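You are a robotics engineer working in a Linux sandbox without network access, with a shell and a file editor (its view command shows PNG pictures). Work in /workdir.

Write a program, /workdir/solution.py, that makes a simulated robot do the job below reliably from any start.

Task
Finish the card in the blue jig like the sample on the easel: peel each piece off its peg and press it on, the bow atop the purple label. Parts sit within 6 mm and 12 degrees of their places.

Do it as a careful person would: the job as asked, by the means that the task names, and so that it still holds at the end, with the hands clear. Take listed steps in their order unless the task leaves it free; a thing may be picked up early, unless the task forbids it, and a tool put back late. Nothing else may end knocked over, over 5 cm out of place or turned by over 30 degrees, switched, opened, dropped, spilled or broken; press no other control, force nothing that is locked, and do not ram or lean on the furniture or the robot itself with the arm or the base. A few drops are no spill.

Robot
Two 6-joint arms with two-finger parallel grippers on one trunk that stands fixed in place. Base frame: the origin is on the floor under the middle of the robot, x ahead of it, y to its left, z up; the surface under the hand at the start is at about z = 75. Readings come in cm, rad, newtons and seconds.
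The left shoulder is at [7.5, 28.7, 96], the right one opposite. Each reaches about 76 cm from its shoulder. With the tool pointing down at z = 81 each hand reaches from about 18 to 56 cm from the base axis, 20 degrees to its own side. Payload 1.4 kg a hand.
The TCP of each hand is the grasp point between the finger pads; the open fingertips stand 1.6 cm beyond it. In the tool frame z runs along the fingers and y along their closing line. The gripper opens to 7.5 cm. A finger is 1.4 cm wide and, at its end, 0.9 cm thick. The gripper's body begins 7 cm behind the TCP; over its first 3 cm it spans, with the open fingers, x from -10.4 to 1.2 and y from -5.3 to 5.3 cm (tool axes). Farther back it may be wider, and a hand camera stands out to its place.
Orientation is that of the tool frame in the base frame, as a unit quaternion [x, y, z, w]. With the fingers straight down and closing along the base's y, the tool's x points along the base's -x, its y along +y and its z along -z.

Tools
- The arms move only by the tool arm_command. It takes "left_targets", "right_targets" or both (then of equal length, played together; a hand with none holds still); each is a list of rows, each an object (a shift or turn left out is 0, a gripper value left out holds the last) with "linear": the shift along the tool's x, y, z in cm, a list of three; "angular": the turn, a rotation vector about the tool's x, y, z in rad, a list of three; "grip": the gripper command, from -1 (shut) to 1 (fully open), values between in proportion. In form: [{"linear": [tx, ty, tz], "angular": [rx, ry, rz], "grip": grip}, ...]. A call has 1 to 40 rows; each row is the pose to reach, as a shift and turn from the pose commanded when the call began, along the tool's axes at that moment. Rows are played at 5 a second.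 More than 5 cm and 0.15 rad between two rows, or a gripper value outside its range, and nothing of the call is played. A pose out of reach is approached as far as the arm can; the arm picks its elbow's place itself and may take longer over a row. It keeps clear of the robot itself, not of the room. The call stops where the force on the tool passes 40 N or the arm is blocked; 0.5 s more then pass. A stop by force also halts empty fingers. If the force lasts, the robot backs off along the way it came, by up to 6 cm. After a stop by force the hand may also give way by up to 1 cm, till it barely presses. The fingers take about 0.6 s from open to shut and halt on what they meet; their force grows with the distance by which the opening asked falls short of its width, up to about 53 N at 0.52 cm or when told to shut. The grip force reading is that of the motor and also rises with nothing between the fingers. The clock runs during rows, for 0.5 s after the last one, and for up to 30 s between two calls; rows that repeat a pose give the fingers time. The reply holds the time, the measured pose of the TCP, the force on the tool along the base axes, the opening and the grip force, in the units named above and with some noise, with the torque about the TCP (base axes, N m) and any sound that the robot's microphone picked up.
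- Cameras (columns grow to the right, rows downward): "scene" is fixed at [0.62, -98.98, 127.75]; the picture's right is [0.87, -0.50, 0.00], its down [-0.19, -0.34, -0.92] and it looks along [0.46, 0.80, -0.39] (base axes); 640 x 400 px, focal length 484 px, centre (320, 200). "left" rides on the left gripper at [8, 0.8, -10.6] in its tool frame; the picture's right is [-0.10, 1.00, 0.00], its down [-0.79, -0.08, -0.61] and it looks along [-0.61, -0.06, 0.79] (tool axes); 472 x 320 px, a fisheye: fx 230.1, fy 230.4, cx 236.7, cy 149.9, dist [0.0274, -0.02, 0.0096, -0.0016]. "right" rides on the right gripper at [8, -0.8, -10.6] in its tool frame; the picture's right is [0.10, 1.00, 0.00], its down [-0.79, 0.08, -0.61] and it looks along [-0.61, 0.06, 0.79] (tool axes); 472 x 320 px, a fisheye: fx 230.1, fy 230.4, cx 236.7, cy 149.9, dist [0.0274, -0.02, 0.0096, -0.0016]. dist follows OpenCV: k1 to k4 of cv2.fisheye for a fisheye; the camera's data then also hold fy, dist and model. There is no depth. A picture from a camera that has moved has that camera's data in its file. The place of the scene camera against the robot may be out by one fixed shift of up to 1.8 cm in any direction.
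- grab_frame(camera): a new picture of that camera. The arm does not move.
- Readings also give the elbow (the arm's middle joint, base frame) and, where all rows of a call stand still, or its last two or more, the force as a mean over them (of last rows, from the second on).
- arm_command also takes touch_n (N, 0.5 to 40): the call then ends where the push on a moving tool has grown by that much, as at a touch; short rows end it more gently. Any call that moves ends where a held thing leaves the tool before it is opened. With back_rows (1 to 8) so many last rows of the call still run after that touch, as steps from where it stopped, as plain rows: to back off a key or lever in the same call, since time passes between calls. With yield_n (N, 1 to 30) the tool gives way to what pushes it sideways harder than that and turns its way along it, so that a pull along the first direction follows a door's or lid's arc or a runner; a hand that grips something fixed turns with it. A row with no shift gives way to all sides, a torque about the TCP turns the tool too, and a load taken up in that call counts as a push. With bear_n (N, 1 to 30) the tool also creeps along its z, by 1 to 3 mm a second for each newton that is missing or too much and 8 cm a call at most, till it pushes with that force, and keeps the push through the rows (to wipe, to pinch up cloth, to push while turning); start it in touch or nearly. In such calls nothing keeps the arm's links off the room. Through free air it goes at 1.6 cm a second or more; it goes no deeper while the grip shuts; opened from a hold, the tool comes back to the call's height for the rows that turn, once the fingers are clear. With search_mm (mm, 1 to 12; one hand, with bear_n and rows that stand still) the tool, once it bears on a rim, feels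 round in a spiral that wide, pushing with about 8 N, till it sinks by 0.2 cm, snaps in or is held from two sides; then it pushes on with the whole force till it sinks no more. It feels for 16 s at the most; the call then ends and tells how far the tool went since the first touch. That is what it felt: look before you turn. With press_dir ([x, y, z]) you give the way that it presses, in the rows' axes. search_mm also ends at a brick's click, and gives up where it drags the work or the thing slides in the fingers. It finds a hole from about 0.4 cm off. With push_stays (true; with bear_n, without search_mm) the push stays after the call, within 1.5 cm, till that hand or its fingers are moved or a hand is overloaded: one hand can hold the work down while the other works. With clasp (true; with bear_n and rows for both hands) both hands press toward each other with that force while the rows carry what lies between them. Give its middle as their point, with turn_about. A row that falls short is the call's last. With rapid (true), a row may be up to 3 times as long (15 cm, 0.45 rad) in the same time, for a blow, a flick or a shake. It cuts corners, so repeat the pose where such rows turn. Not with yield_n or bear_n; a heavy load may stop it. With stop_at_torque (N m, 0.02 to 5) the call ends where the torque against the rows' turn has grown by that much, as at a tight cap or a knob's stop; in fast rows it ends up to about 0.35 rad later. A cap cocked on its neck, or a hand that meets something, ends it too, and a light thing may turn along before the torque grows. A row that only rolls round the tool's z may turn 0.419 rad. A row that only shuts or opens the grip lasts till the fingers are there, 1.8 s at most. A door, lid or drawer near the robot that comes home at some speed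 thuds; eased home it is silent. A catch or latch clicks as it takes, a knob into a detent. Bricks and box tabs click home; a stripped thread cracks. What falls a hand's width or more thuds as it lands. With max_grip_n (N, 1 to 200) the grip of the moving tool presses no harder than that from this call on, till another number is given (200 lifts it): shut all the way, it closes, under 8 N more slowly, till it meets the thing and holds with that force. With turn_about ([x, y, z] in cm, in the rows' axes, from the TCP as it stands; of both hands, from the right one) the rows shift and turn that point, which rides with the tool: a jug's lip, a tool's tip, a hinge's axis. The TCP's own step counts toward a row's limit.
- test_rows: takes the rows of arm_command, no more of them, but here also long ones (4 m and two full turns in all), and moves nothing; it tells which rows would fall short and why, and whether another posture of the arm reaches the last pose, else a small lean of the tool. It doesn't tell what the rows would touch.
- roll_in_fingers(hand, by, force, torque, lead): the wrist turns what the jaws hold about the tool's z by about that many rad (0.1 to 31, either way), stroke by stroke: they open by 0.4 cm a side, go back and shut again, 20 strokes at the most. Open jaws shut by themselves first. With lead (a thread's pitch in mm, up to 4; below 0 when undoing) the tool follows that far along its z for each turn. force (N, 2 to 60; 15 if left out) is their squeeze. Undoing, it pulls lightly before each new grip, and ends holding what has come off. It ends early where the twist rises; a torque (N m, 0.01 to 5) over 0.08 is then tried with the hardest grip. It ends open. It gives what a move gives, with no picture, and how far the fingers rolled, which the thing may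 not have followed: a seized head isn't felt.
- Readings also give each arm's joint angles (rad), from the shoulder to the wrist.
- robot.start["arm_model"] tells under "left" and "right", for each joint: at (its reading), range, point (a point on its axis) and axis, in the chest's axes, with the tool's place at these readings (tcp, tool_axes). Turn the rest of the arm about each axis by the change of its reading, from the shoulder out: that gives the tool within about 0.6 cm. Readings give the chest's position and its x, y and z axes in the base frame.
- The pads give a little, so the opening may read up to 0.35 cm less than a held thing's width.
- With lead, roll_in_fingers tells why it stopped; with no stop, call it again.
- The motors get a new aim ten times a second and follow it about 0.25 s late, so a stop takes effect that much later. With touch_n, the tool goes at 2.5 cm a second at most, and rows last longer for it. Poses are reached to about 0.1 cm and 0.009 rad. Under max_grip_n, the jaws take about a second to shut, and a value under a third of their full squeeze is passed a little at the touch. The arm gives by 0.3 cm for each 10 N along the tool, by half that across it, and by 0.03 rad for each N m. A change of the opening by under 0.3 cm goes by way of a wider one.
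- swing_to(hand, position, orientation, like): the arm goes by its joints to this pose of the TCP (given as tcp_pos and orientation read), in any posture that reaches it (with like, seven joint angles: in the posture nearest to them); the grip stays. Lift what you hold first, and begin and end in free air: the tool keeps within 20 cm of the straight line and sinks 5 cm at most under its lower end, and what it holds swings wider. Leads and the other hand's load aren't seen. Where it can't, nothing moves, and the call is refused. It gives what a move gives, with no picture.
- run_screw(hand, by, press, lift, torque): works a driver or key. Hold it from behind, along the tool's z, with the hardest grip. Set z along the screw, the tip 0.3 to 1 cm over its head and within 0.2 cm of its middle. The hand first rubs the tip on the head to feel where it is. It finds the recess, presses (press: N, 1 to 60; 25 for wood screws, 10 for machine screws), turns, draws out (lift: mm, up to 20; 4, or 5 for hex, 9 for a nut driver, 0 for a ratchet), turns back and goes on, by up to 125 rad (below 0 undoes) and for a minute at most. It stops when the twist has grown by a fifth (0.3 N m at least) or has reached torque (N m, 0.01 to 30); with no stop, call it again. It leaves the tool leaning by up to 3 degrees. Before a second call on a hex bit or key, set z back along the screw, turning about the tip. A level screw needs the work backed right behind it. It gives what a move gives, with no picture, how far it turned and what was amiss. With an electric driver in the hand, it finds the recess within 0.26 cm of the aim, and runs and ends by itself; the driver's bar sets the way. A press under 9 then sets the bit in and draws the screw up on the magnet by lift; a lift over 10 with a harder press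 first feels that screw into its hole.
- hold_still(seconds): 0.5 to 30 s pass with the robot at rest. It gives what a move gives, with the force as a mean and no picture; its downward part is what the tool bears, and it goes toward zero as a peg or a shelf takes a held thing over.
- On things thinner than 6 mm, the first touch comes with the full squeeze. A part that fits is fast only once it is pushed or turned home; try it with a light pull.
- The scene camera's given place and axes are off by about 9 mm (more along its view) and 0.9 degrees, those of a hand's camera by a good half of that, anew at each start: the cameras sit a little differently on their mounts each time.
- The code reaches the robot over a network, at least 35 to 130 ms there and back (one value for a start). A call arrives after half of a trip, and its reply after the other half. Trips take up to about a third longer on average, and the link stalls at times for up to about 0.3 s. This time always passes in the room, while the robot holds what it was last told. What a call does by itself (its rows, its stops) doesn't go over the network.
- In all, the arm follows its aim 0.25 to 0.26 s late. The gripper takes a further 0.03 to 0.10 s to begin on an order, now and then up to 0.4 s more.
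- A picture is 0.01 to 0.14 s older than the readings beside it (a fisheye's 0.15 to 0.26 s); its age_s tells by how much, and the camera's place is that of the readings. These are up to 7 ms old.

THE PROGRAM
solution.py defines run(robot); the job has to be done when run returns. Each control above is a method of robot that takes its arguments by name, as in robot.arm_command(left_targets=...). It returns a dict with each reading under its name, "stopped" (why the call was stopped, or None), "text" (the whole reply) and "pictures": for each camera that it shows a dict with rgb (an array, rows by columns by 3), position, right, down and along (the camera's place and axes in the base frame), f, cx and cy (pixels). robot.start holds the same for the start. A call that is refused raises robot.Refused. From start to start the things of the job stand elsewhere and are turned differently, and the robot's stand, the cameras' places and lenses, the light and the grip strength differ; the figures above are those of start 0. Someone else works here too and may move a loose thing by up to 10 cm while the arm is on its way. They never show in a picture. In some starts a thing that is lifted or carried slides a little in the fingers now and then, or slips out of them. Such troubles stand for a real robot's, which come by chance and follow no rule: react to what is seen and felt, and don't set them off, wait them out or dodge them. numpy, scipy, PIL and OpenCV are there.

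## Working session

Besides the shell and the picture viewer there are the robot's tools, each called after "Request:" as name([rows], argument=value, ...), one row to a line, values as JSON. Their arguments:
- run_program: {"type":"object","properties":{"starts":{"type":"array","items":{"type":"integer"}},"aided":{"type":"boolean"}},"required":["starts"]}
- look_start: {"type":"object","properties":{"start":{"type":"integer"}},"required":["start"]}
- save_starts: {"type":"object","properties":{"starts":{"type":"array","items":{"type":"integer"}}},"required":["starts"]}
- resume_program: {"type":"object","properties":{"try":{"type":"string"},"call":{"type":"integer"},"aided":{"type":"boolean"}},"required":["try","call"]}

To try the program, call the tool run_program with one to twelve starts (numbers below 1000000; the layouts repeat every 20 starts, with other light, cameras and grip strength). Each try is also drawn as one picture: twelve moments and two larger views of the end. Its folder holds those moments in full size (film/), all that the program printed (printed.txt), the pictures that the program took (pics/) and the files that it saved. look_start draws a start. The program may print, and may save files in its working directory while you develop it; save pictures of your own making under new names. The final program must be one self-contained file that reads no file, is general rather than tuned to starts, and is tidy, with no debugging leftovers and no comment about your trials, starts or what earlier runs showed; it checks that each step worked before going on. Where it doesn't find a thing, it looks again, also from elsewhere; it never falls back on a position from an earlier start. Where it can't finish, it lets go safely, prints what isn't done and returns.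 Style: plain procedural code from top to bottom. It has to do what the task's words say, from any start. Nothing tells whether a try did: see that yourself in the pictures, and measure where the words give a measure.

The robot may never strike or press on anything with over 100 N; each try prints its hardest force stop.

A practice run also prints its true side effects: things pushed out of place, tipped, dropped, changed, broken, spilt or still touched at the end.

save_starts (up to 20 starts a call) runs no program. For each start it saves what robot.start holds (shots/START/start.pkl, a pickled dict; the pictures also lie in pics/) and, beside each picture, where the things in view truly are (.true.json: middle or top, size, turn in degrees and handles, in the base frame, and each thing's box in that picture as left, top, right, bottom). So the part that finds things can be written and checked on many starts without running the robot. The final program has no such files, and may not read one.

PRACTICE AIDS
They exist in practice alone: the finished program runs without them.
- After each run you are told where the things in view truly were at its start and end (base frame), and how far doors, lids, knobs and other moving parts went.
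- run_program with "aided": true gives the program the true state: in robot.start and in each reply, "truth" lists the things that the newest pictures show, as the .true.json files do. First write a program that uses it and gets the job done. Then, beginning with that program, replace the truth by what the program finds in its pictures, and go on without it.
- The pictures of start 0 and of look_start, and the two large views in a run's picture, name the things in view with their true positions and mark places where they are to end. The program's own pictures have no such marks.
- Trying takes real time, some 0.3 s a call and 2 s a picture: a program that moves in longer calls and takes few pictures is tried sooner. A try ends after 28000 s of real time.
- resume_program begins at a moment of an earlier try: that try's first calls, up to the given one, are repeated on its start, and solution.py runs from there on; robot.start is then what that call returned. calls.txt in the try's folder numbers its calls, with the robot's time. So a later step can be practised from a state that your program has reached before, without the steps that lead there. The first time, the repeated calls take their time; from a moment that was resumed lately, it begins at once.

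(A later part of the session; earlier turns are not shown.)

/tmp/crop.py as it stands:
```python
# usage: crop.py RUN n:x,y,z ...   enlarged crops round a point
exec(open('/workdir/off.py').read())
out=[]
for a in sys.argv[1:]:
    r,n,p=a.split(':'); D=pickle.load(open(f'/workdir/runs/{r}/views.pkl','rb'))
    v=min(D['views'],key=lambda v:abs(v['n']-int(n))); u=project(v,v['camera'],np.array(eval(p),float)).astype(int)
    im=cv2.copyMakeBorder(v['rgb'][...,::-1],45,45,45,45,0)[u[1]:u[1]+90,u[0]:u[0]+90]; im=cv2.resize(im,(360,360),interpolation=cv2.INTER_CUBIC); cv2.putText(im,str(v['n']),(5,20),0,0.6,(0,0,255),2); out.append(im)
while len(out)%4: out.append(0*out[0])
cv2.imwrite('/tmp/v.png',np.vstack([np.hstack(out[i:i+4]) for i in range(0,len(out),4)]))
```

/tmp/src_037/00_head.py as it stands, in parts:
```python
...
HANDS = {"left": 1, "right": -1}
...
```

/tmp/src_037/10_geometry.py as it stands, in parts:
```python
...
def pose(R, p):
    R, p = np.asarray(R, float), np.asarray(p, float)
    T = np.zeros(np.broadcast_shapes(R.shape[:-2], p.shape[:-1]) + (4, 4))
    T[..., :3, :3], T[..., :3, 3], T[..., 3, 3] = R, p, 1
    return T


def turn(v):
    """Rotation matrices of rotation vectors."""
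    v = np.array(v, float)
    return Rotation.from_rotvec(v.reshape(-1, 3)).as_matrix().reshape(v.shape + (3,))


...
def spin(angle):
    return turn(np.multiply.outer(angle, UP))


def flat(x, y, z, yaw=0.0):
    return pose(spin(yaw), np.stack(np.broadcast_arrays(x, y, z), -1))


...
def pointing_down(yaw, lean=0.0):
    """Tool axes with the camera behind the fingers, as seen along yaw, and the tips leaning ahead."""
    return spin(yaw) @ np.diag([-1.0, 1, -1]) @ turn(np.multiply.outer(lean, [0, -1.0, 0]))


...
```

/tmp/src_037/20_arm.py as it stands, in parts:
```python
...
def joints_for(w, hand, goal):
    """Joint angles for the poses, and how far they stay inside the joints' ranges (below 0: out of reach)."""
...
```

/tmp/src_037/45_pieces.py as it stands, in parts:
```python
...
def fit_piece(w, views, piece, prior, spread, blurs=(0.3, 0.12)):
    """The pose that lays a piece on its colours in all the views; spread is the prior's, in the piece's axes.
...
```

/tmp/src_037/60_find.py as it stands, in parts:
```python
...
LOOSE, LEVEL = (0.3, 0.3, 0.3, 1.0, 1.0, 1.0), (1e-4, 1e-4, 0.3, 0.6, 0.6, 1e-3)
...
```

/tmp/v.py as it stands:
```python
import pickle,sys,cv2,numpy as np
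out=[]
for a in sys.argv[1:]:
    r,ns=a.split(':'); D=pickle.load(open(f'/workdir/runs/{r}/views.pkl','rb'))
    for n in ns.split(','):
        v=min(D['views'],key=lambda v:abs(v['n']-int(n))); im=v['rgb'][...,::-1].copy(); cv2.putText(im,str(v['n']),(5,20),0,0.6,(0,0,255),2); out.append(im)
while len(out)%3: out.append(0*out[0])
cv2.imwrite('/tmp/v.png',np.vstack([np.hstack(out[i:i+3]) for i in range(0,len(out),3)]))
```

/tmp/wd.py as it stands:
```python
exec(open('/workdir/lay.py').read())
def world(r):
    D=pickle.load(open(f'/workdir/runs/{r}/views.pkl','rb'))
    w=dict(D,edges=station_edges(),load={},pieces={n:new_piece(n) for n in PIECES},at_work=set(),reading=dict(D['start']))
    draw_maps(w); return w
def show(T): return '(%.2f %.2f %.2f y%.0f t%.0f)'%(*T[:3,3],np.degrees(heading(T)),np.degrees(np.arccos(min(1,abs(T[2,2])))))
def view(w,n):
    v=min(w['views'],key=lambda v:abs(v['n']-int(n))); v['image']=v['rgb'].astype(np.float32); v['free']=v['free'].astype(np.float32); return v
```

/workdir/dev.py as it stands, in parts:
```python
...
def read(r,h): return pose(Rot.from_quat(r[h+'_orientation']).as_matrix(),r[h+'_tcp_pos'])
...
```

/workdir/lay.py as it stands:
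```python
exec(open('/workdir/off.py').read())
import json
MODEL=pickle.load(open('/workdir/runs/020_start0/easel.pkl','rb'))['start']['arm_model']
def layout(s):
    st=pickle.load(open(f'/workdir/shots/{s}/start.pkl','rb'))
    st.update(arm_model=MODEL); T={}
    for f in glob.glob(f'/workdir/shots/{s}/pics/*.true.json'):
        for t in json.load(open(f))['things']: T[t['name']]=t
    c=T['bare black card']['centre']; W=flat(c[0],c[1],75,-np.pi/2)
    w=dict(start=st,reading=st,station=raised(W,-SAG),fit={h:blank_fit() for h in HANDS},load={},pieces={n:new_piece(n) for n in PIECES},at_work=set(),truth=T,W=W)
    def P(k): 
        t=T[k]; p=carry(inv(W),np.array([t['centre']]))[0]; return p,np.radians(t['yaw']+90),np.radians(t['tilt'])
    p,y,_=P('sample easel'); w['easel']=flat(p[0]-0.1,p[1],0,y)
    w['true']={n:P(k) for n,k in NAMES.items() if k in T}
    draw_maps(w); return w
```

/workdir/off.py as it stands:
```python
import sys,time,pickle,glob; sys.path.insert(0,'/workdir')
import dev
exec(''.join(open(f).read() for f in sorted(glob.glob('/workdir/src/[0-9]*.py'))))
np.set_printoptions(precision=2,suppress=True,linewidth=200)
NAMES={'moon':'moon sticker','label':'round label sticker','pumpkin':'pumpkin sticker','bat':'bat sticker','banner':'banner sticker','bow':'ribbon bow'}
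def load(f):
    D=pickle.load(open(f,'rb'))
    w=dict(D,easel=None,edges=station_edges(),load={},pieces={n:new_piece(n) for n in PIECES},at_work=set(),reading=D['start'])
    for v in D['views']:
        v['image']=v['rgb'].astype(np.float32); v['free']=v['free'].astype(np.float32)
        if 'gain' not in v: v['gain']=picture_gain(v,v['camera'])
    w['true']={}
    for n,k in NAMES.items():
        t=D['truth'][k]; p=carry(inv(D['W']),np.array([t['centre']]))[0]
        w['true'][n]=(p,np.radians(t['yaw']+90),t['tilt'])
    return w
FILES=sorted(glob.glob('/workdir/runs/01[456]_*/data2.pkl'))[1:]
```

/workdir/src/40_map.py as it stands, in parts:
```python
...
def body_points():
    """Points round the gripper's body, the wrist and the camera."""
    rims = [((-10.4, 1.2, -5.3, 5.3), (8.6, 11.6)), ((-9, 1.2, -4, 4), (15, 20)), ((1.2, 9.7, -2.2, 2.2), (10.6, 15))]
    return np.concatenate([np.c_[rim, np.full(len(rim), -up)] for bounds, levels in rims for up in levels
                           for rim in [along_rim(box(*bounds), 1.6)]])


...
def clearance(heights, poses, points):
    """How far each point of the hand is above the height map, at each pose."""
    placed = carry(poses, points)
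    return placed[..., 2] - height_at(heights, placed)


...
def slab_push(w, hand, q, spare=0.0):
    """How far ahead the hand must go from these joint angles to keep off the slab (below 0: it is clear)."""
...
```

View /tmp/v.png

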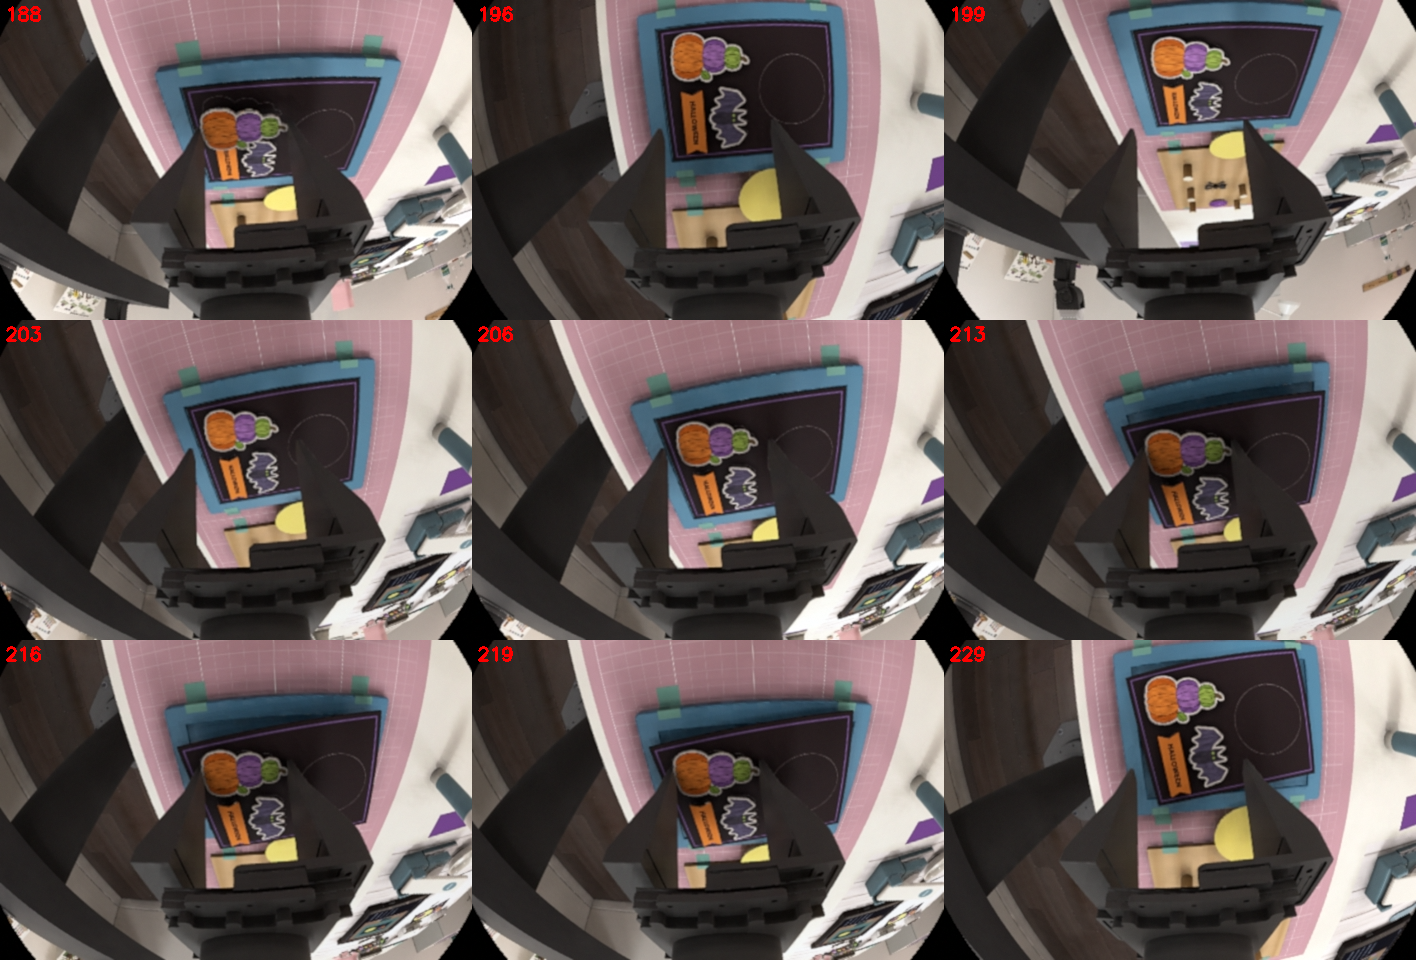

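```bash
cd /workdir && cat > /tmp/st.py <<'E'
import re,glob,numpy as np,collections
P=lambda s:np.array([float(x.lstrip('yt')) for x in s.split()])
wrap=lambda a:(a+180)%360-180
G=dict(moon=(0.16,3.19),pumpkin=(-2.66,-3.16),bat=(2.04,-1.89),banner=(2.04,-4.84),label=(0.56,2.9),bow=(0.56,3.83))
A=collections.defaultdict(list);B=collections.defaultdict(list);C=collections.defaultdict(list);D=collections.defaultdict(list)
import sys
for f in sorted(glob.glob('runs/%s_*/log.txt'%sys.argv[1])):
    if '038_start31' in f: continue
    L=open(f).read().split('\n'); put={}; last={}
    for l in L:
        m=re.match(r'PUT (\w+) ok \((.*?)\)',l)
        if m: put[m[1]]=np.hypot(*(P(m[2])[:2]-G[m[1]]))<1
        m=re.match(r'MEASURE (\w+) try \d+ True \((.*?)\) true\((.*?)\) miss (\S+) (\S+)',l)
        if m and put.pop(m[1],False):
            n=m[1];a,t=P(m[2]),P(m[3]); last[n]=t
            A[n].append((float(m[4]),float(m[5]))); B[n].append((*(a-t)[:2],0 if n=='moon' else wrap(a[3]-t[3])))
        m=re.match(r'CHECK (\w+) \w+ \((.*?)\) true\((.*?)\)',l)
        if m:
            n=m[1];a,t=P(m[2]),P(m[3]); D[n].append((*(a-t)[:2],0 if n=='moon' else wrap(a[3]-t[3])))
            if n in last: C[n].append((np.hypot(*(t-last[n])[:2]),abs(wrap(t[3]-last[n][3])))); last[n]=t
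np.set_printoptions(precision=2,suppress=True,linewidth=200)
for n in G:
    a,b,c,d=map(np.array,(A[n],B[n],C[n],D[n]))
    print(n,len(a),'miss top',np.sort(a[:,0])[-7:],np.sort(a[:,1])[-7:]); print('   measure err mean',b.mean(0),'sd',b.std(0),'max',abs(b).max(0)); print('   check err mean',d.mean(0),'sd',d.std(0),'max',abs(d).max(0)); print('   moved after',np.sort(c[:,0])[-7:],np.sort(c[:,1])[-7:])
E
python /tmp/st.py '03[3-8]'
```

```text
moon 24 miss top [0.17 0.18 0.18 0.18 0.18 0.19 0.43] [0. 0. 0. 0. 0. 0. 0.]
   measure err mean [-0.01 -0.02  0.  ] sd [0.03 0.05 0.  ] max [0.1  0.15 0.  ]
   check err mean [-0.04 -0.04  0.  ] sd [0.06 0.05 0.  ] max [0.16 0.15 0.  ]
   moved after [0.1  0.1  0.14 0.14 0.14 0.2  0.45] [0. 0. 0. 1. 1. 1. 5.]
pumpkin 21 miss top [0.12 0.12 0.15 0.16 0.17 0.17 0.18] [1. 2. 2. 2. 2. 2. 3.]
   measure err mean [-0.03  0.01 -0.05] sd [0.03 0.04 0.21] max [0.08 0.08 1.  ]
   check err mean [-0.05  0.    0.29] sd [0.04 0.04 0.49] max [0.16 0.08 1.  ]
   moved after [0.1  0.1  0.1  0.1  0.14 0.14 0.14] [0. 0. 0. 0. 0. 1. 1.]
bat 25 miss top [0.22 0.23 0.23 0.26 0.31 0.32 0.35] [1. 1. 2. 2. 2. 2. 7.]
   measure err mean [-0.02  0.05  0.  ] sd [0.03 0.03 0.28] max [0.08 0.09 1.  ]
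   check err mean [-0.03  0.03 -0.14] sd [0.04 0.05 0.54] max [0.13 0.11 2.  ]
   moved after [0.1  0.1  0.1  0.1  0.14 0.14 0.14] [0. 0. 0. 0. 0. 0. 0.]
banner 26 miss top [0.25 0.26 0.29 0.55 0.69 2.01 2.1 ] [1. 1. 1. 1. 2. 2. 3.]
   measure err mean [-0.12  0.02 -0.12] sd [0.29 0.03 0.51] max [1.13 0.08 1.  ]
   check err mean [-0.1   0.    0.05] sd [0.06 0.05 0.53] max [0.22 0.13 2.  ]
   moved after [0.1  0.1  0.1  0.1  0.14 0.14 0.14] [0. 0. 0. 0. 0. 0. 0.]
label 27 miss top [0.2  0.21 0.21 0.21 0.23 0.26 0.56] [2. 2. 2. 2. 2. 2. 2.]
   measure err mean [-0.01 -0.01  0.  ] sd [0.05 0.04 0.94] max [0.15 0.12 2.  ]
   check err mean [-0.04 -0.04  0.24] sd [0.05 0.04 0.89] max [0.15 0.14 2.  ]
   moved after [0.1  0.14 0.14 0.28 0.61 0.67 0.7 ] [ 0.  0.  0.  1.  2.  6. 13.]
bow 32 miss top [0.31 0.33 0.34 0.34 0.53 0.79 1.06] [ 7.  8.  8.  8. 10. 13. 27.]
   measure err mean [-0.03 -0.01  5.66] sd [ 0.05  0.05 31.15] max [  0.13   0.12 179.  ]
   check err mean [-0.92  0.27  3.78] sd [ 3.27  0.99 49.52] max [ 13.03   3.94 180.  ]
   moved after [0.1  0.1  0.1  0.14 0.14 0.14 0.22] [0. 0. 0. 0. 0. 0. 1.]
```

```bash
cd /workdir && grep -H 'MEASURE banner' runs/03[3-8]*/log.txt | grep -v start31 | awk '{ if ($(NF-2)>0.4 && $(NF-2)<4) print }' | cut -c1-170; grep -v '^    #\|^   look' runs/038_start19/log.txt | grep -v '^   fit' | cut -c1-170 | sed -n '/MEASURE bat try 1/,/PRESS banner/p'
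```

```text
runs/033_start19/log.txt:MEASURE banner try 3 True (0.67 -4.83 2.79 y-0 t0) true(1.8 -4.8 1.0 y0 t0) miss 2.10 1 #260
runs/033_start19/log.txt:MEASURE banner try 6 True (0.93 -4.81 2.88 y1 t2) true(2.0 -4.8 1.0 y0 t0) miss 2.01 2 #336
runs/034_start6/log.txt:MEASURE banner try 2 True (1.36 -4.76 1.20 y0 t0) true(1.4 -4.8 1.0 y0 t0) miss 0.69 0 #125
runs/037_start9/log.txt:MEASURE banner try 2 True (1.57 -5.13 1.20 y1 t0) true(1.6 -5.2 1.0 y1 t0) miss 0.55 1 #114
MEASURE bat try 1 True (22.90 -9.54 0.34 y-89 t14) true(22.9 -9.5 0.6 y-87 t9) miss 22.24 89 #83
GRASP bat ready True None
MEASURE banner try 1 True (21.70 8.35 0.79 y-9 t28) true(21.7 8.3 0.7 y-9 t25) miss 23.68 29 #89
GRASP banner ready True right cost 8.3 final 0 fall 0.25 w 5.0/6.3 lean 9 (21.73 8.38 0.57 y-98 t11)
  hover (21.76 8.47 0.52 y-99 t11) (21.73 8.43 0.74 y-10 t28) true(21.7 8.3 0.7 y-9 t25)
  touch -0.08
  held (0.12 0.05 -0.22 y-90 t38) -> (-0.08 0.09 -0.07 y-87 t38) gap 4.95 at (21.87 8.66 2.61 y-13 t28) true(21.9 8.4 2.7 y-10 t22)
PICK banner ok #106
  put to (9.00 13.00 0.40 y-30 t0) fall 0.20
  held (-0.08 0.09 -0.07 y-87 t38) -> (-0.07 0.13 -0.08 y-87 t38) gap 4.95 at (9.06 12.88 2.53 y-30 t1) true(9.0 12.5 2.5 y-25 t6)
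  held (-0.07 0.13 -0.08 y-87 t38) -> (-0.05 0.12 -0.10 y-87 t38) gap 4.95 at (9.05 13.21 1.71 y-30 t0) true(9.0 12.9 1.7 y-26 t6)
  touch -0.10
PUT banner ok (9.13 12.91 0.46 y-30 t1) #115
MEASURE banner try 2 True (9.00 12.61 0.40 y-25 t0) true(9.0 12.6 0.2 y-25 t0) miss 18.80 25 #124
GRASP banner ready True left cost 0.6 final 1 fall 0.00 w 5.0/6.3 lean 0 (9.00 12.61 0.04 y-115 t0)
  hover (9.00 12.61 0.04 y-115 t0) (9.00 12.61 0.40 y-25 t0) true(7.7 17.8 0.2 y-28 t0)
  touch -0.05
PICK banner FAILED #141
MEASURE banner try 3 False (7.58 17.73 0.40 y-28 t0) true(7.7 17.8 0.2 y-28 t0)  #147
MEASURE banner try 4 True (7.57 17.70 0.40 y-28 t0) true(7.7 17.8 0.2 y-28 t0) miss 23.22 28 #153
GRASP banner ready True left cost 8.5 final 0 fall 0.00 w 1.6/2.9 lean 0 (7.57 17.70 0.04 y152 t0)
  hover (7.59 17.68 0.04 y152 t0) (7.59 17.68 0.40 y-28 t0) true(7.7 17.8 0.2 y-28 t0)
  touch -0.30
  held (0.07 0.08 -0.52 y-180 t0) -> (0.03 0.01 -0.52 y-179 t1) gap 1.54 at (7.65 17.67 2.25 y-29 t1) true(7.7 17.7 2.0 y-29 t0)
PICK banner ok #172
  put to (14.00 1.00 1.00 y0 t0) fall 0.18
  held (0.03 0.01 -0.52 y-179 t1) -> (-0.01 0.01 -0.52 y-179 t1) gap 1.54 at (13.76 1.02 3.36 y-0 t1) true(13.9 1.0 3.1 y0 t0)
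  held (-0.01 0.01 -0.52 y-179 t1) -> (-0.01 0.02 -0.52 y-179 t2) gap 1.54 at (13.89 1.03 2.12 y0 t1) true(14.0 1.1 1.9 y0 t1)
  touch -0.03
PUT banner ok (13.94 0.87 1.06 y-0 t0) #182
MEASURE banner try 5 True (14.03 1.05 1.00 y0 t0) true(14.0 1.0 0.8 y0 t0) miss 13.36 0 #190
GRASP banner ready True left cost 0.7 final 1 fall 0.00 w 5.0/6.3 lean 0 (14.03 1.05 0.64 y-90 t0)
  hover (14.02 1.06 0.64 y-90 t0) (14.02 1.06 1.00 y0 t0) true(14.0 1.0 0.8 y0 t0)
  touch -0.19
  held (0.09 -0.12 -0.42 y-90 t0) -> (-0.05 0.04 -0.42 y-90 t0) gap 4.99 at (13.85 1.11 3.08 y0 t0) true(13.9 1.1 2.9 y0 t0)
PICK banner ok #208
  put to (2.04 -4.84 1.20 y0 t0) fall 0.07
  held (-0.05 0.04 -0.42 y-90 t0) -> (-0.03 0.02 -0.42 y-90 t1) gap 4.99 at (1.93 -4.74 3.41 y-0 t0) true(2.0 -4.7 3.3 y0 t0)
  held (-0.03 0.02 -0.42 y-90 t1) -> (-0.03 0.02 -0.42 y-90 t1) gap 4.99 at (2.00 -4.69 2.47 y0 t0) true(2.0 -4.6 2.3 y0 t1)
  touch -0.19
PUT banner ok (2.20 -4.84 1.13 y0 t0) #217
MEASURE banner try 6 True (2.09 -4.87 1.20 y-0 t0) true(2.1 -4.9 1.0 y0 t0) miss 0.05 0 #225
  touch -0.23
PRESS banner True #236
MEASURE bat try 10 True (22.92 -9.56 0.09 y-89 t10) true(22.9 -9.5 0.6 y-87 t9) miss 22.27 89 #602
GRASP bat ready True None
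MEASURE bat try 11 True (22.91 -9.56 0.03 y-89 t10) true(22.9 -9.5 0.6 y-87 t9) miss 22.26 89 #608
GRASP bat ready True None
MEASURE bat try 12 True (22.91 -9.56 -0.05 y-89 t11) true(22.9 -9.5 0.6 y-87 t9) miss 22.27 89 #614
GRASP bat ready True None
CHECK bat False (22.91 -9.56 -0.05 y-89 t11) true(22.9 -9.5 0.6 y-87 t9)
CHECK banner True (2.00 -4.89 1.20 y-0 t0) true(2.1 -4.9 1.0 y0 t0)
CHECK pumpkin True (-2.57 -3.13 1.20 y2 t0) true(-2.5 -3.1 1.0 y2 t0)
CHECK moon True (0.13 3.13 1.20 y-0 t0) true(0.2 3.2 1.0 y-96 t0)
CHECK label True (0.43 2.87 1.60 y0 t0) true(0.5 2.9 1.4 y-1 t0)
CHECK bow True (0.58 3.84 1.88 y-2 t0) true(0.6 3.9 2.0 y-2 t0)
CHECK bat False (22.91 -9.56 -0.05 y-89 t11) true(22.9 -9.5 0.6 y-87 t9)
CHECK banner True (1.98 -4.87 1.20 y-0 t0) true(2.1 -4.9 1.0 y0 t0)
CHECK pumpkin True (-2.57 -3.12 1.20 y2 t0) true(-2.5 -3.1 1.0 y2 t0)
CHECK moon True (0.11 3.13 1.20 y-0 t0) true(0.2 3.2 1.0 y-96 t0)
CHECK label True (0.42 2.88 1.60 y0 t0) true(0.5 2.9 1.4 y-1 t0)
CHECK bow True (0.57 3.84 1.88 y-3 t0) true(0.6 3.9 2.0 y-2 t0)
CHECK bat False (22.91 -9.56 -0.05 y-89 t11) true(22.9 -9.5 0.6 y-87 t9)
CHECK banner True (2.02 -4.87 1.20 y0 t0) true(2.1 -4.9 1.0 y0 t0)
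CHECK pumpkin True (-2.56 -3.10 1.20 y2 t0) true(-2.5 -3.1 1.0 y2 t0)
CHECK moon True (0.13 3.13 1.20 y-0 t0) true(0.2 3.2 1.0 y-96 t0)
CHECK label True (0.43 2.89 1.60 y0 t0) true(0.5 2.9 1.4 y-1 t0)
CHECK bow True (0.57 3.86 1.88 y-3 t0) true(0.6 3.9 2.0 y-2 t0)
CHECK bat False (22.91 -9.56 -0.05 y-89 t11) true(22.9 -9.5 0.6 y-87 t9)
CHECK banner True (1.99 -4.87 1.20 y-0 t0) true(2.1 -4.9 1.0 y0 t0)
CHECK pumpkin True (-2.57 -3.12 1.20 y2 t0) true(-2.5 -3.1 1.0 y2 t0)
CHECK moon True (0.11 3.13 1.20 y-0 t0) true(0.2 3.2 1.0 y-96 t0)
CHECK label True (0.43 2.88 1.60 y0 t0) true(0.5 2.9 1.4 y-1 t0)
CHECK bow True (0.58 3.84 1.88 y-3 t0) true(0.6 3.9 2.0 y-2 t0)
END calls 639 t 1319.3 real 1341
```

```bash
cd /workdir && grep -v '^    #\|^   look' runs/038_start19/log.txt | grep -v '^   fit' | cut -c1-170 | sed -n '/MEASURE bow try 1/,/PRESS bow/p'; grep 'MEASURE bat\|GRASP bat' runs/038_start19/log.txt runs/033_start19/log.txt | cut -c1-170
```

```text
MEASURE bow try 1 True (7.26 8.64 0.87 y28 t33) true(7.4 8.7 1.0 y28 t31) miss 8.31 40 #420
GRASP bow ready True left cost 4.3 final 1 fall 0.02 w 0.8/2.1 lean -19 (6.62 8.74 1.13 y-155 t24)
  hover (6.57 8.85 1.17 y-151 t24) (7.21 8.80 0.91 y32 t33) true(7.4 8.7 1.0 y28 t31)
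  touch 0.01
  held (-0.85 -0.50 -0.17 y180 t10) -> (-0.34 -0.38 -0.26 y180 t9) gap 0.69 at (7.05 8.60 3.19 y32 t32) true(7.4 8.9 2.9 y23 t10)
PICK bow ok #435
  put to (0.56 3.83 1.88 y0 t0) fall 0.20
  held (-0.34 -0.38 -0.26 y180 t9) -> (-0.37 -0.25 -0.25 y180 t9) gap 0.66 at (0.69 3.83 4.18 y0 t0) true(1.2 3.8 4.1 y-1 t29)
  held (-0.37 -0.25 -0.25 y180 t9) -> (-0.32 -0.20 -0.26 y180 t9) gap 0.7 at (0.50 3.91 3.31 y0 t0) true(1.0 3.8 3.2 y-1 t29)
  touch 0.20
PUT bow ok (0.46 3.71 2.02 y-0 t0) #445
MEASURE bow try 2 True (1.34 3.76 1.16 y2 t26) true(1.4 3.8 2.0 y4 t0) miss 1.06 27 #453
GRASP bow ready True left cost 7.8 final 1 fall 0.21 w 1.3/2.6 lean 0 (-0.03 4.01 1.64 y-160 t0)
  hover None (1.34 3.76 1.16 y2 t26) true(1.4 3.8 2.0 y4 t0)
PICK bow FAILED #459
MEASURE bow try 3 False (3.83 -6.42 0.94 y3 t6) true(1.4 3.8 2.0 y4 t0)  #471
MEASURE bow try 4 False None true(1.4 3.8 2.0 y4 t0)  #477
SEARCH ['bow']
  found bat (22.76 -9.49 0.02 y-91 t35) true(22.9 -9.5 0.6 y-87 t9)
  found bow (22.77 24.10 0.50 y27 t23) true(1.4 3.8 2.0 y4 t0)
MEASURE bow try 5 False None true(1.4 3.8 2.0 y4 t0)  #490
SEARCH ['bow']
  found bat (22.76 -9.49 0.02 y-91 t35) true(22.9 -9.5 0.6 y-87 t9)
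  found bow (-0.93 3.44 0.66 y179 t5) true(1.4 3.8 2.0 y4 t0)
MEASURE bow try 6 True (1.36 3.78 1.88 y5 t0) true(1.4 3.8 2.0 y4 t0) miss 0.80 5 #506
GRASP bow ready True left cost 0.2 final 1 fall 0.00 w 3.4/4.7 lean 0 (1.33 4.08 1.65 y-85 t0)
  hover (1.34 4.09 1.65 y-87 t0) (1.36 3.79 1.88 y3 t0) true(1.4 3.8 2.0 y4 t0)
  touch -0.00
  held (0.36 0.01 -0.17 y-90 t0) -> (0.19 -0.02 -0.17 y-90 t0) gap 3.35 at (1.39 3.90 4.04 y3 t1) true(1.4 3.8 4.2 y4 t1)
PICK bow ok #525
  put to (0.56 3.83 1.88 y0 t0) fall 0.00
  held (0.19 -0.02 -0.17 y-90 t0) -> (0.16 0.01 -0.17 y-91 t1) gap 3.35 at (0.64 3.88 3.90 y1 t1) true(0.7 3.7 4.1 y1 t1)
  held (0.16 0.01 -0.17 y-91 t1) -> (0.23 0.06 -0.17 y-93 t1) gap 3.35 at (0.45 3.63 3.03 y2 t0) true(0.5 3.6 3.2 y0 t1)
  touch -0.21
PUT bow ok (0.60 3.90 1.85 y-0 t0) #534
MEASURE bow try 7 True (0.58 3.88 1.88 y-2 t0) true(0.6 3.9 2.0 y-2 t0) miss 0.05 2 #542
  touch -0.16
PRESS bow True #553
runs/038_start19/log.txt:MEASURE bat try 1 True (22.90 -9.54 0.34 y-89 t14) true(22.9 -9.5 0.6 y-87 t9) miss 22.24 89 #83
runs/038_start19/log.txt:GRASP bat ready True None
runs/038_start19/log.txt:MEASURE bat try 2 True (22.90 -9.55 0.10 y-89 t14) true(22.9 -9.5 0.6 y-87 t9) miss 22.24 89 #317
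runs/038_start19/log.txt:GRASP bat ready True None
runs/038_start19/log.txt:MEASURE bat try 3 True (22.92 -9.56 -0.01 y-89 t10) true(22.9 -9.5 0.6 y-87 t9) miss 22.28 89 #559
runs/038_start19/log.txt:GRASP bat ready True None
runs/038_start19/log.txt:MEASURE bat try 4 True (22.91 -9.56 0.06 y-89 t9) true(22.9 -9.5 0.6 y-87 t9) miss 22.26 89 #565
runs/038_start19/log.txt:GRASP bat ready True None
runs/038_start19/log.txt:MEASURE bat try 5 True (22.91 -9.56 0.06 y-89 t12) true(22.9 -9.5 0.6 y-87 t9) miss 22.26 89 #571
runs/038_start19/log.txt:GRASP bat ready True None
runs/038_start19/log.txt:MEASURE bat try 6 True (22.91 -9.56 0.13 y-88 t9) true(22.9 -9.5 0.6 y-87 t9) miss 22.26 88 #578
runs/038_start19/log.txt:GRASP bat ready True None
runs/038_start19/log.txt:MEASURE bat try 7 True (22.91 -9.55 0.17 y-89 t11) true(22.9 -9.5 0.6 y-87 t9) miss 22.25 89 #584
runs/038_start19/log.txt:GRASP bat ready True None
runs/038_start19/log.txt:MEASURE bat try 8 True (22.90 -9.55 0.15 y-89 t11) true(22.9 -9.5 0.6 y-87 t9) miss 22.25 89 #590
runs/038_start19/log.txt:GRASP bat ready True None
runs/038_start19/log.txt:MEASURE bat try 9 True (22.91 -9.56 0.11 y-88 t7) true(22.9 -9.5 0.6 y-87 t9) miss 22.26 88 #596
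runs/038_start19/log.txt:GRASP bat ready True None
runs/038_start19/log.txt:MEASURE bat try 10 True (22.92 -9.56 0.09 y-89 t10) true(22.9 -9.5 0.6 y-87 t9) miss 22.27 89 #602
runs/038_start19/log.txt:GRASP bat ready True None
runs/038_start19/log.txt:MEASURE bat try 11 True (22.91 -9.56 0.03 y-89 t10) true(22.9 -9.5 0.6 y-87 t9) miss 22.26 89 #608
runs/038_start19/log.txt:GRASP bat ready True None
runs/038_start19/log.txt:MEASURE bat try 12 True (22.91 -9.56 -0.05 y-89 t11) true(22.9 -9.5 0.6 y-87 t9) miss 22.27 89 #614
runs/038_start19/log.txt:GRASP bat ready True None
runs/033_start19/log.txt:MEASURE bat try 1 True (22.91 -9.54 0.52 y-88 t9) true(22.9 -9.5 0.6 y-87 t9) miss 22.24 88 #83
runs/033_start19/log.txt:GRASP bat ready True left cost 10.9 final 0 fall 0.11 w 2.8/4.1 lean -7 (22.89 -9.26 0.30 y-87 t9)
runs/033_start19/log.txt:MEASURE bat try 2 True (18.07 0.85 1.00 y-92 t0) true(18.0 0.9 0.8 y-92 t0) miss 16.27 92 #121
runs/033_start19/log.txt:GRASP bat ready True left cost 0.7 final 1 fall 0.00 w 4.8/6.1 lean 0 (17.97 0.85 0.64 y178 t0)
runs/033_start19/log.txt:MEASURE bat try 3 True (2.07 -1.82 1.20 y-0 t0) true(2.1 -1.9 1.0 y0 t0) miss 0.08 0 #156
```

```bash
cd /workdir && cat > /tmp/t.py <<'E'
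exec(open('/tmp/wd.py').read())
w=world('038_start19')
for ns in [(80,83),(314,317),(556,559),(611,614)]:
    vs=[view(w,n) for n in ns]
    print([ (v['n'],v['hand'],v['agree'],v['camera'][:3,3].round(1)) for v in vs])
    p=w['pieces']['bat']
    for z in (0.3,0.8):
        T,s,m=fit_piece(w,vs,p,flat(22.9,-9.5,z,-1.53),LOOSE); print('  ',show(T),s,m)
E
python /tmp/t.py; python /tmp/crop.py 038_start19:80:22.9,-9.5,0.8 038_start19:83:22.9,-9.5,0.8 038_start19:556:22.9,-9.5,0.8 038_start19:559:22.9,-9.5,0.8 038_start19:450:1.4,3.8,2 038_start19:453:1.4,3.8,2 038_start19:435:7.4,8.9,2.9 038_start19:441:1,3.8,3.2
```

```text
[(80, 'left', 250, array([22.3, -7.8, 17.7])), (83, 'left', 243, array([22.5, -8.1, 17.8]))]
   (22.92 -9.55 0.26 y-88 t10) [1. 1.] [0.9  0.89]
   (22.92 -9.54 0.56 y-88 t11) [0.99 0.99] [0.9  0.89]
[(314, 'right', 259, array([23. , -7.7, 17.8])), (317, 'right', 249, array([23. , -7.9, 17.5]))]
   (22.91 -9.55 0.20 y-88 t9) [1. 1.] [0.91 0.9 ]
   (22.91 -9.54 0.48 y-88 t8) [0.99 0.99] [0.91 0.91]
[(556, 'left', 245, array([22.2, -7.8, 17.2])), (559, 'left', 236, array([22.7, -8. , 17.4]))]
   (22.92 -9.56 0.21 y-88 t8) [1. 1.] [0.9  0.89]
   (22.92 -9.53 0.68 y-87 t9) [0.98 0.99] [0.9 0.9]
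[(611, 'left', 241, array([22.5, -8.1, 17.5])), (614, 'left', 238, array([22.5, -8.1, 17.4]))]
   (22.91 -9.55 0.26 y-88 t9) [1. 1.] [0.89 0.89]
   (22.92 -9.53 0.72 y-87 t6) [0.98 0.98] [0.9 0.9]
```

View /tmp/v.png

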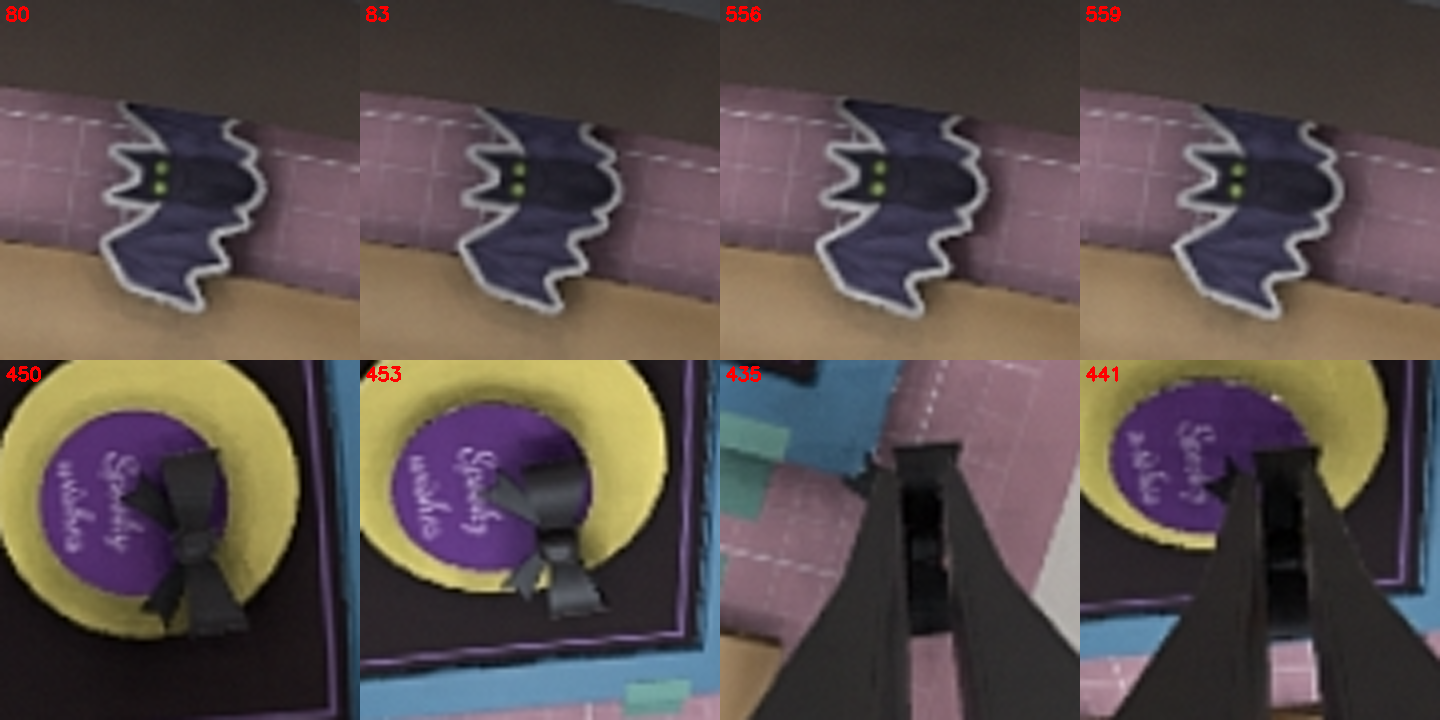

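```bash
cd /workdir && grep -v '^   fit' runs/038_start17/log.txt | cut -c1-170 | sed -n '/PRESS label/,$p' | grep -v '^    #\|^   look' | head -50;  sed -n '/GRASP bow/,/PICK bow/p' runs/038_start17/log.txt | cut -c1-250; cat > /tmp/t.py <<'E'
exec(open('/tmp/wd.py').read())
w=world('038_start17')
p=flat(16.8,-10.4,0.22,np.radians(221))@flat(0,0.3,0)
for hand in HANDS:
  for yaw in (221,41,131,311):
    print(hand,yaw)
    for lean in (-40,-30,-20,-10,0,10,20,30):
        s=''
        for roll in (-30,-20,-10,0,10,20,30):
            R=spin(np.radians(yaw))@turn([np.radians(roll),0,0])@pointing_down(0,np.radians(lean))
            T=pose(R,p[:3,3])[None]
            q,room=joints_for(w,hand,T); push=slab_push(w,hand,q); c=clearance(w['wide'],T,body_points()).min()
            s+=' %5.1f%s'%(push[0],'r' if room[0]<0 else 'c' if c<0.4 else ' ') if room[0]>-1 else '   --  '
        print('  %3d'%lean,s)
E
python /tmp/t.py
```

```text
PRESS label True #304
MEASURE bow try 1 False None true(16.8 -10.4 0.4 y-139 t0)  #312
SEARCH ['bow']
  found bow (4.86 -5.59 0.65 y77 t3) true(16.8 -10.4 0.4 y-139 t0)
MEASURE bow try 2 False None true(16.8 -10.4 0.4 y-139 t0)  #321
SEARCH ['bow']
  found bow (3.40 -6.42 1.08 y3 t0) true(16.8 -10.4 0.4 y-139 t0)
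MEASURE bow try 3 False None true(16.8 -10.4 0.4 y-139 t0)  #342
SEARCH ['bow']
  found bow (-4.08 4.88 1.08 y-108 t0) true(16.8 -10.4 0.4 y-139 t0)
MEASURE bow try 4 False None true(16.8 -10.4 0.4 y-139 t0)  #355
SEARCH ['bow']
  found bow (16.73 -10.32 0.28 y-145 t0) true(16.8 -10.4 0.4 y-139 t0)
MEASURE bow try 5 False None true(16.8 -10.4 0.4 y-139 t0)  #383
SEARCH ['bow']
  found bow (-3.92 1.53 1.08 y-69 t0) true(16.8 -10.4 0.4 y-139 t0)
MEASURE bow try 6 False None true(16.8 -10.4 0.4 y-139 t0)  #399
SEARCH ['bow']
  found bow (23.46 22.20 0.72 y80 t28) true(16.8 -10.4 0.4 y-139 t0)
MEASURE bow try 7 True (24.02 20.99 0.67 y76 t17) true(16.8 -10.4 0.4 y-139 t0) miss 29.09 78 #439
GRASP bow ready True right cost 9.7 final 1 fall 0.46 w 3.5/4.8 lean -8 (23.93 21.06 0.34 y176 t8)
  hover None (24.02 20.99 0.67 y76 t17) true(16.8 -10.4 0.4 y-139 t0)
PICK bow FAILED #445
MEASURE bow try 8 False (-3.69 5.85 1.08 y-142 t0) true(16.8 -10.4 0.4 y-139 t0)  #451
MEASURE bow try 9 False None true(16.8 -10.4 0.4 y-139 t0)  #458
SEARCH ['bow']
  found bow (-4.04 4.77 1.08 y-105 t0) true(16.8 -10.4 0.4 y-139 t0)
MEASURE bow try 10 False (26.94 24.50 0.28 y11 t0) true(16.8 -10.4 0.4 y-139 t0)  #470
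MEASURE bow try 11 False None true(16.8 -10.4 0.4 y-139 t0)  #478
SEARCH ['bow']
  found bow (-0.51 -6.65 0.66 y172 t9) true(16.8 -10.4 0.4 y-139 t0)
MEASURE bow try 12 False None true(16.8 -10.4 0.4 y-139 t0)  #492
SEARCH ['bow']
  found bow (3.77 -6.46 0.54 y3 t3) true(16.8 -10.4 0.4 y-139 t0)
CHECK bat True (2.02 -2.08 1.20 y1 t0) true(2.1 -2.1 1.0 y1 t0)
CHECK banner True (2.23 -4.71 1.20 y0 t0) true(2.3 -4.7 1.0 y0 t0)
CHECK pumpkin True (-2.54 -3.09 1.20 y0 t0) true(-2.5 -3.1 1.0 y0 t0)
CHECK moon True (0.12 3.28 1.20 y0 t0) true(0.1 3.3 1.0 y-28 t0)
CHECK label True (0.50 2.79 1.60 y-2 t0) true(0.5 2.8 1.4 y-2 t0)
CHECK bow False (3.77 -6.46 0.54 y3 t3) true(16.8 -10.4 0.4 y-139 t0)
CHECK bat True (2.02 -2.07 1.20 y1 t0) true(2.1 -2.1 1.0 y1 t0)
CHECK banner True (2.23 -4.71 1.20 y0 t0) true(2.3 -4.7 1.0 y0 t0)
CHECK pumpkin True (-2.53 -3.09 1.20 y1 t0) true(-2.5 -3.1 1.0 y0 t0)
CHECK moon True (0.12 3.29 1.20 y0 t0) true(0.1 3.3 1.0 y-28 t0)
CHECK label True (0.51 2.79 1.60 y-2 t0) true(0.5 2.8 1.4 y-2 t0)
CHECK bow False (3.77 -6.46 0.54 y3 t3) true(16.8 -10.4 0.4 y-139 t0)
CHECK bat True (2.02 -2.08 1.20 y0 t0) true(2.1 -2.1 1.0 y1 t0)
CHECK banner True (2.23 -4.71 1.20 y-0 t0) true(2.3 -4.7 1.0 y0 t0)
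CHECK pumpkin True (-2.54 -3.09 1.20 y0 t0) true(-2.5 -3.1 1.0 y0 t0)
CHECK moon True (0.11 3.28 1.20 y0 t0) true(0.1 3.3 1.0 y-28 t0)
GRASP bow ready True right cost 9.7 final 1 fall 0.46 w 3.5/4.8 lean -8 (23.93 21.06 0.34 y176 t8)
    #440 r n27 [ 0.41 -2.01  1.99] -> (23.80 21.31 3.62 y176 t8) F [ 0 -1  1] gap 7.47 0.1  
    #441 r n2 [] max_g=200 -> (23.86 21.30 3.55 y176 t8) F [1 0 0] gap 4.84 0.0  
   look #443 r agree 129/75 (23.73 21.28 3.87 y176 t9) rest [ 0.37 -0.27  0.18 -0.02  0.12  0.31]
   fit bow (23.50 21.35 0.48 y76 t17) [1.] [0.86]
  hover None (24.02 20.99 0.67 y76 t17) true(16.8 -10.4 0.4 y-139 t0)
    #444 r n7 [ 0.71 -0.09 -3.14] -> (23.56 21.26 6.96 y176 t9) F [-3 -1 -2] gap 4.84 0.1  
    #445 r n2 [] max_g=200 -> (23.64 21.30 7.04 y176 t9) F [-1  0 -2] gap 7.43 0.0  
PICK bow FAILED #445
left 221
  -40   20.1r  18.8r  16.0r  14.8r  13.5r  12.2r  13.0r
  -30   17.9r  16.0r  13.9r  12.6r  13.3r  12.9r  12.3r
  -20   15.6r  14.0r  13.8r  13.4r  12.7r  12.0r  11.6r
  -10   14.0r  14.2r  13.6r  12.7r  11.9r  11.3r  10.6r
    0   14.5r  13.8r  12.9r  11.9r  11.2r  10.4r   9.5r
   10   14.0r  13.1r  12.1r  11.3r  10.4r   9.3r   --  
   20   13.3r  12.2r  11.4r  10.5r   9.4r   --     --  
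   30    --     --    10.6r   9.5r   8.1r   --     --  
left 41
  -40    --     --     --     --     --     --     --  
  -30    2.4c   3.0c   3.8r   --     --     --     --  
  -20    2.5c   3.4c   4.3    5.0    5.5    --     --  
  -10    3.1    4.0    4.8    5.5    6.1    7.0    7.7 
    0    3.6    4.6    5.4    6.1    7.1    8.0   12.3 
   10    5.1    6.1    7.2    8.6   10.4   11.9   13.7 
   20    7.0    8.1    9.3   10.6   11.9   13.6   15.1 
   30    8.7    9.8   10.9   12.1   13.2   14.3   15.2 
left 131
  -40    2.2c   2.7c   2.9c   3.0c   2.5c   2.1c   2.3c
  -30    3.9c   3.9c   3.8    3.6    3.0    2.4c   2.5c
  -20    5.3    4.9    4.6    4.2    3.6    2.9c   2.6c
  -10    9.4    6.0    5.3    4.9    4.3    3.5    2.7 
    0   13.1    7.1    6.4    5.5    4.9    4.2    3.4 
   10   14.8r  13.2r  11.7    9.7    7.1    6.3    6.6 
   20   16.3r  15.1r  13.5r  12.3r  11.1   10.1    --  
   30   16.8r  16.0r  15.1r  14.1r  13.1r  12.1r   --  
left 311
  -40    --     --     --    16.3c  17.4c  20.1c  21.3c
  -30    --     --    14.0   13.7   14.9   16.8   18.7c
  -20    --    12.6   13.3   13.9   14.3   14.5   16.0 
  -10    --    11.8   12.3   13.1   13.8   14.4   14.2 
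    0   10.1   10.9   11.6   12.2   13.0   13.8   14.3 
   10    8.8    9.8   10.7   11.4   12.1   12.9   13.6 
   20    7.4    8.5    9.6   10.5   11.3   12.0   12.6 
   30    4.9    6.7    8.3    9.4   10.4   11.1   11.8 
right 221
  -40   19.6c  17.9c  15.5c  14.2c  12.7c  11.4c  12.9c
  -30   17.6c  14.8   13.5   12.7   13.3   12.8   12.3c
  -20   15.5   13.3   14.0   13.4   12.6   12.0   11.6 
  -10   14.6   14.3   13.6   12.7   11.9   11.3   10.5 
    0   14.7r  13.9   12.9   11.9   11.1   10.2    9.2 
   10   14.2r  13.2r  12.1   11.2   10.2    9.0    7.8 
   20   13.4r  12.3r  11.4r  10.3    9.0    7.5    6.0 
   30   12.4r  11.5r  10.4r   9.1    6.8    4.5    3.9 
right 41
  -40    1.7c   2.0c   2.6c   3.3c   4.0r   4.1r   4.2r
  -30    2.0c   2.3c   3.2c   4.0c   4.7r   5.0r   5.5r
  -20    2.3c   3.0c   3.9    4.7    5.4r   5.9r   6.7r
  -10    2.7    3.7    4.6    5.4    6.1r   7.0r   7.8r
    0    3.5    4.5    5.4    6.2    7.1r   8.1r   8.9r
   10    4.3    5.2    6.1r   7.0r   8.1r  10.1r  12.6r
   20    5.8r   7.0r   8.2r   9.4r  10.7r  12.3r  14.1r
   30    7.7r   8.6r   9.8r  11.1r  12.3r  13.5r  14.5r
right 131
  -40    1.7r   2.3c   2.7c   2.7c   2.3c   2.3c   2.3c
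  -30    3.6c   3.5c   3.7    3.3    2.7    2.6c   2.5c
  -20    5.0    4.7    4.5    3.9    3.2    2.8c   2.7c
  -10    9.7    5.7    5.3    4.7    3.9    3.1    2.9 
    0   13.6    7.0    6.2    5.4    4.7    3.8    3.2 
   10   15.4   13.8   12.1    8.1    7.5    6.8    5.9 
   20   17.0   15.7   14.1   12.7   11.6r  10.5r   9.4r
   30   17.7   16.8   15.8r  14.8r  13.6r  12.5r  11.4r
right 311
  -40    --     --     --    16.3r  17.5r  19.8r  21.4r
  -30    --     --     --    14.4r  14.9r  16.0r  18.7r
  -20    --    12.5r  13.3r  14.0r  14.6r  14.2r  16.0r
  -10   10.8r  11.6r  12.3r  13.1r  13.9r  14.5r  14.2r
    0    9.6r  10.6r  11.4r  12.2r  13.0r  13.8r  14.4r
   10    --     9.4r  10.4r  11.3r  12.1r  12.8r  13.5r
   20    --     8.0r   9.2r  10.3r  11.2r  11.9r  12.4r
   30    --     --     7.8r   9.1r  10.1r  11.0r  11.6r
```

```bash
cd /workdir && sed -n '/found bow (16.73/,/MEASURE bow try 5/p' runs/038_start17/log.txt | cut -c1-150; grep -B12 'found bow (16.73' runs/038_start17/log.txt | grep look | cut -c1-100;  python /tmp/v.py 038_start17:377,380,383,436,439,443; cat > /tmp/t.py <<'E'
exec(open('/tmp/wd.py').read())
w=world('038_start17')
print(show(w['station']))
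for hand in HANDS:
  for yaw in (60,75,80,85,90,95,100,105,120):
    s=''
    for lean in (-36,-30,-24,-18,-12,-6,0):
        R=pointing_down(np.radians(yaw),np.radians(lean))
        T=pose(R,[16.8,-10.4,0.2])[None]
        q,room=joints_for(w,hand,T); push=slab_push(w,hand,q); c=clearance(w['wide'],T,body_points()).min()
        s+=' %5.1f%s'%(push[0],'r' if room[0]<0 else 'c' if c<0.4 else ' ') if room[0]>-1 else '   --  '
    print(hand,'%3d'%yaw,s)
E
python /tmp/t.py
```

```text
  found bow (16.73 -10.32 0.28 y-145 t0) true(16.8 -10.4 0.4 y-139 t0)
    #378 r n18 [ 4.98 12.05  7.89] -> (14.65 -5.68 2.42 y-74 t30) F [-3 -1  1] gap 7.47 0.0  
   look #380 r agree 260/152 (14.69 -5.52 2.22 y-75 t30) rest [-0.24 -0.37 -0.39  0.14 -0.05 -0.19]
    #381 r n4 [ 0.13  0.16 -0.16] -> (14.61 -5.59 2.30 y-75 t30) F [1 1 0] gap 7.47 0.0  
   look #383 r agree 270/153 (14.63 -5.50 2.27 y-75 t30) rest [-0.29 -0.38 -0.64  0.21 -0.06 -0.21]
MEASURE bow try 5 False None true(16.8 -10.4 0.4 y-139 t0)  #383
   look #364 l agree 144/59 (29.70 -5.42 10.87 y150 t30) rest [ 0.57 -0.4  -0.07 -0.2   0.03 -0.26]
   look #367 l agree 398/183 (4.00 -5.14 11.23 y150 t10) rest [ 0.13 -0.4  -0.08 -0.17  0.03 -0.19]
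   look #371 r agree 481/233 (33.22 6.76 10.84 y-60 t21) rest [ 0.29 -0.35  0.23  0.01  0.1   0.19]
   look #374 r agree 405/181 (18.32 -5.08 10.71 y-60 t0) rest [-0.25 -0.15  0.01 -0.19  0.02 -0.03]
   look #377 r agree 341/172 (8.36 7.05 10.78 y15 t9) rest [-0.82 -0.49  0.24 -0.22  0.04 -0.04]
(26.43 11.14 74.60 y-90 t0)
left  60    --     2.3    2.8    3.2    3.7    4.1    4.5 
left  75    0.6c   0.9c   1.3    1.7    2.2    2.7    3.2 
left  80    0.3c   0.6c   0.9    1.2    1.7    2.2    2.7 
left  85   -0.1c   0.3c   0.6    0.9    1.4    1.9    2.3 
left  90   -0.4c  -0.0c   0.3    0.6    1.0    1.5    2.0 
left  95   -0.5c  -0.1c   0.2    0.6    1.1    1.6    2.1 
left 100   -0.2c   0.2    0.6    1.0    1.5    2.0    2.5 
left 105    0.2c   0.6c   1.0    1.4    1.9    2.4    2.9 
left 120    1.8c   2.2c   2.6    3.0    3.5    3.9    4.4 
right  60    1.6    2.1    2.7    3.2    3.7    4.3    4.8 
right  75    0.7c   1.1c   1.5    1.9    2.5    3.1    3.6 
right  80    0.5c   0.9c   1.3    1.6    2.0    2.6    3.2 
right  85    0.2c   0.6c   1.0    1.4    1.7    2.2    2.7 
right  90   -0.1c   0.3c   0.7    1.1    1.4    1.8    2.4 
right  95   -0.3c   0.1c   0.4    0.8    1.1    1.5    2.1 
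right 100   -0.3c   0.1    0.6    1.0    1.3    1.7    2.2 
right 105    0.1c   0.6c   1.0    1.4    1.7    2.1    2.6 
right 120    1.4c   1.8c   2.2    2.6    3.1    3.6    4.1 
```

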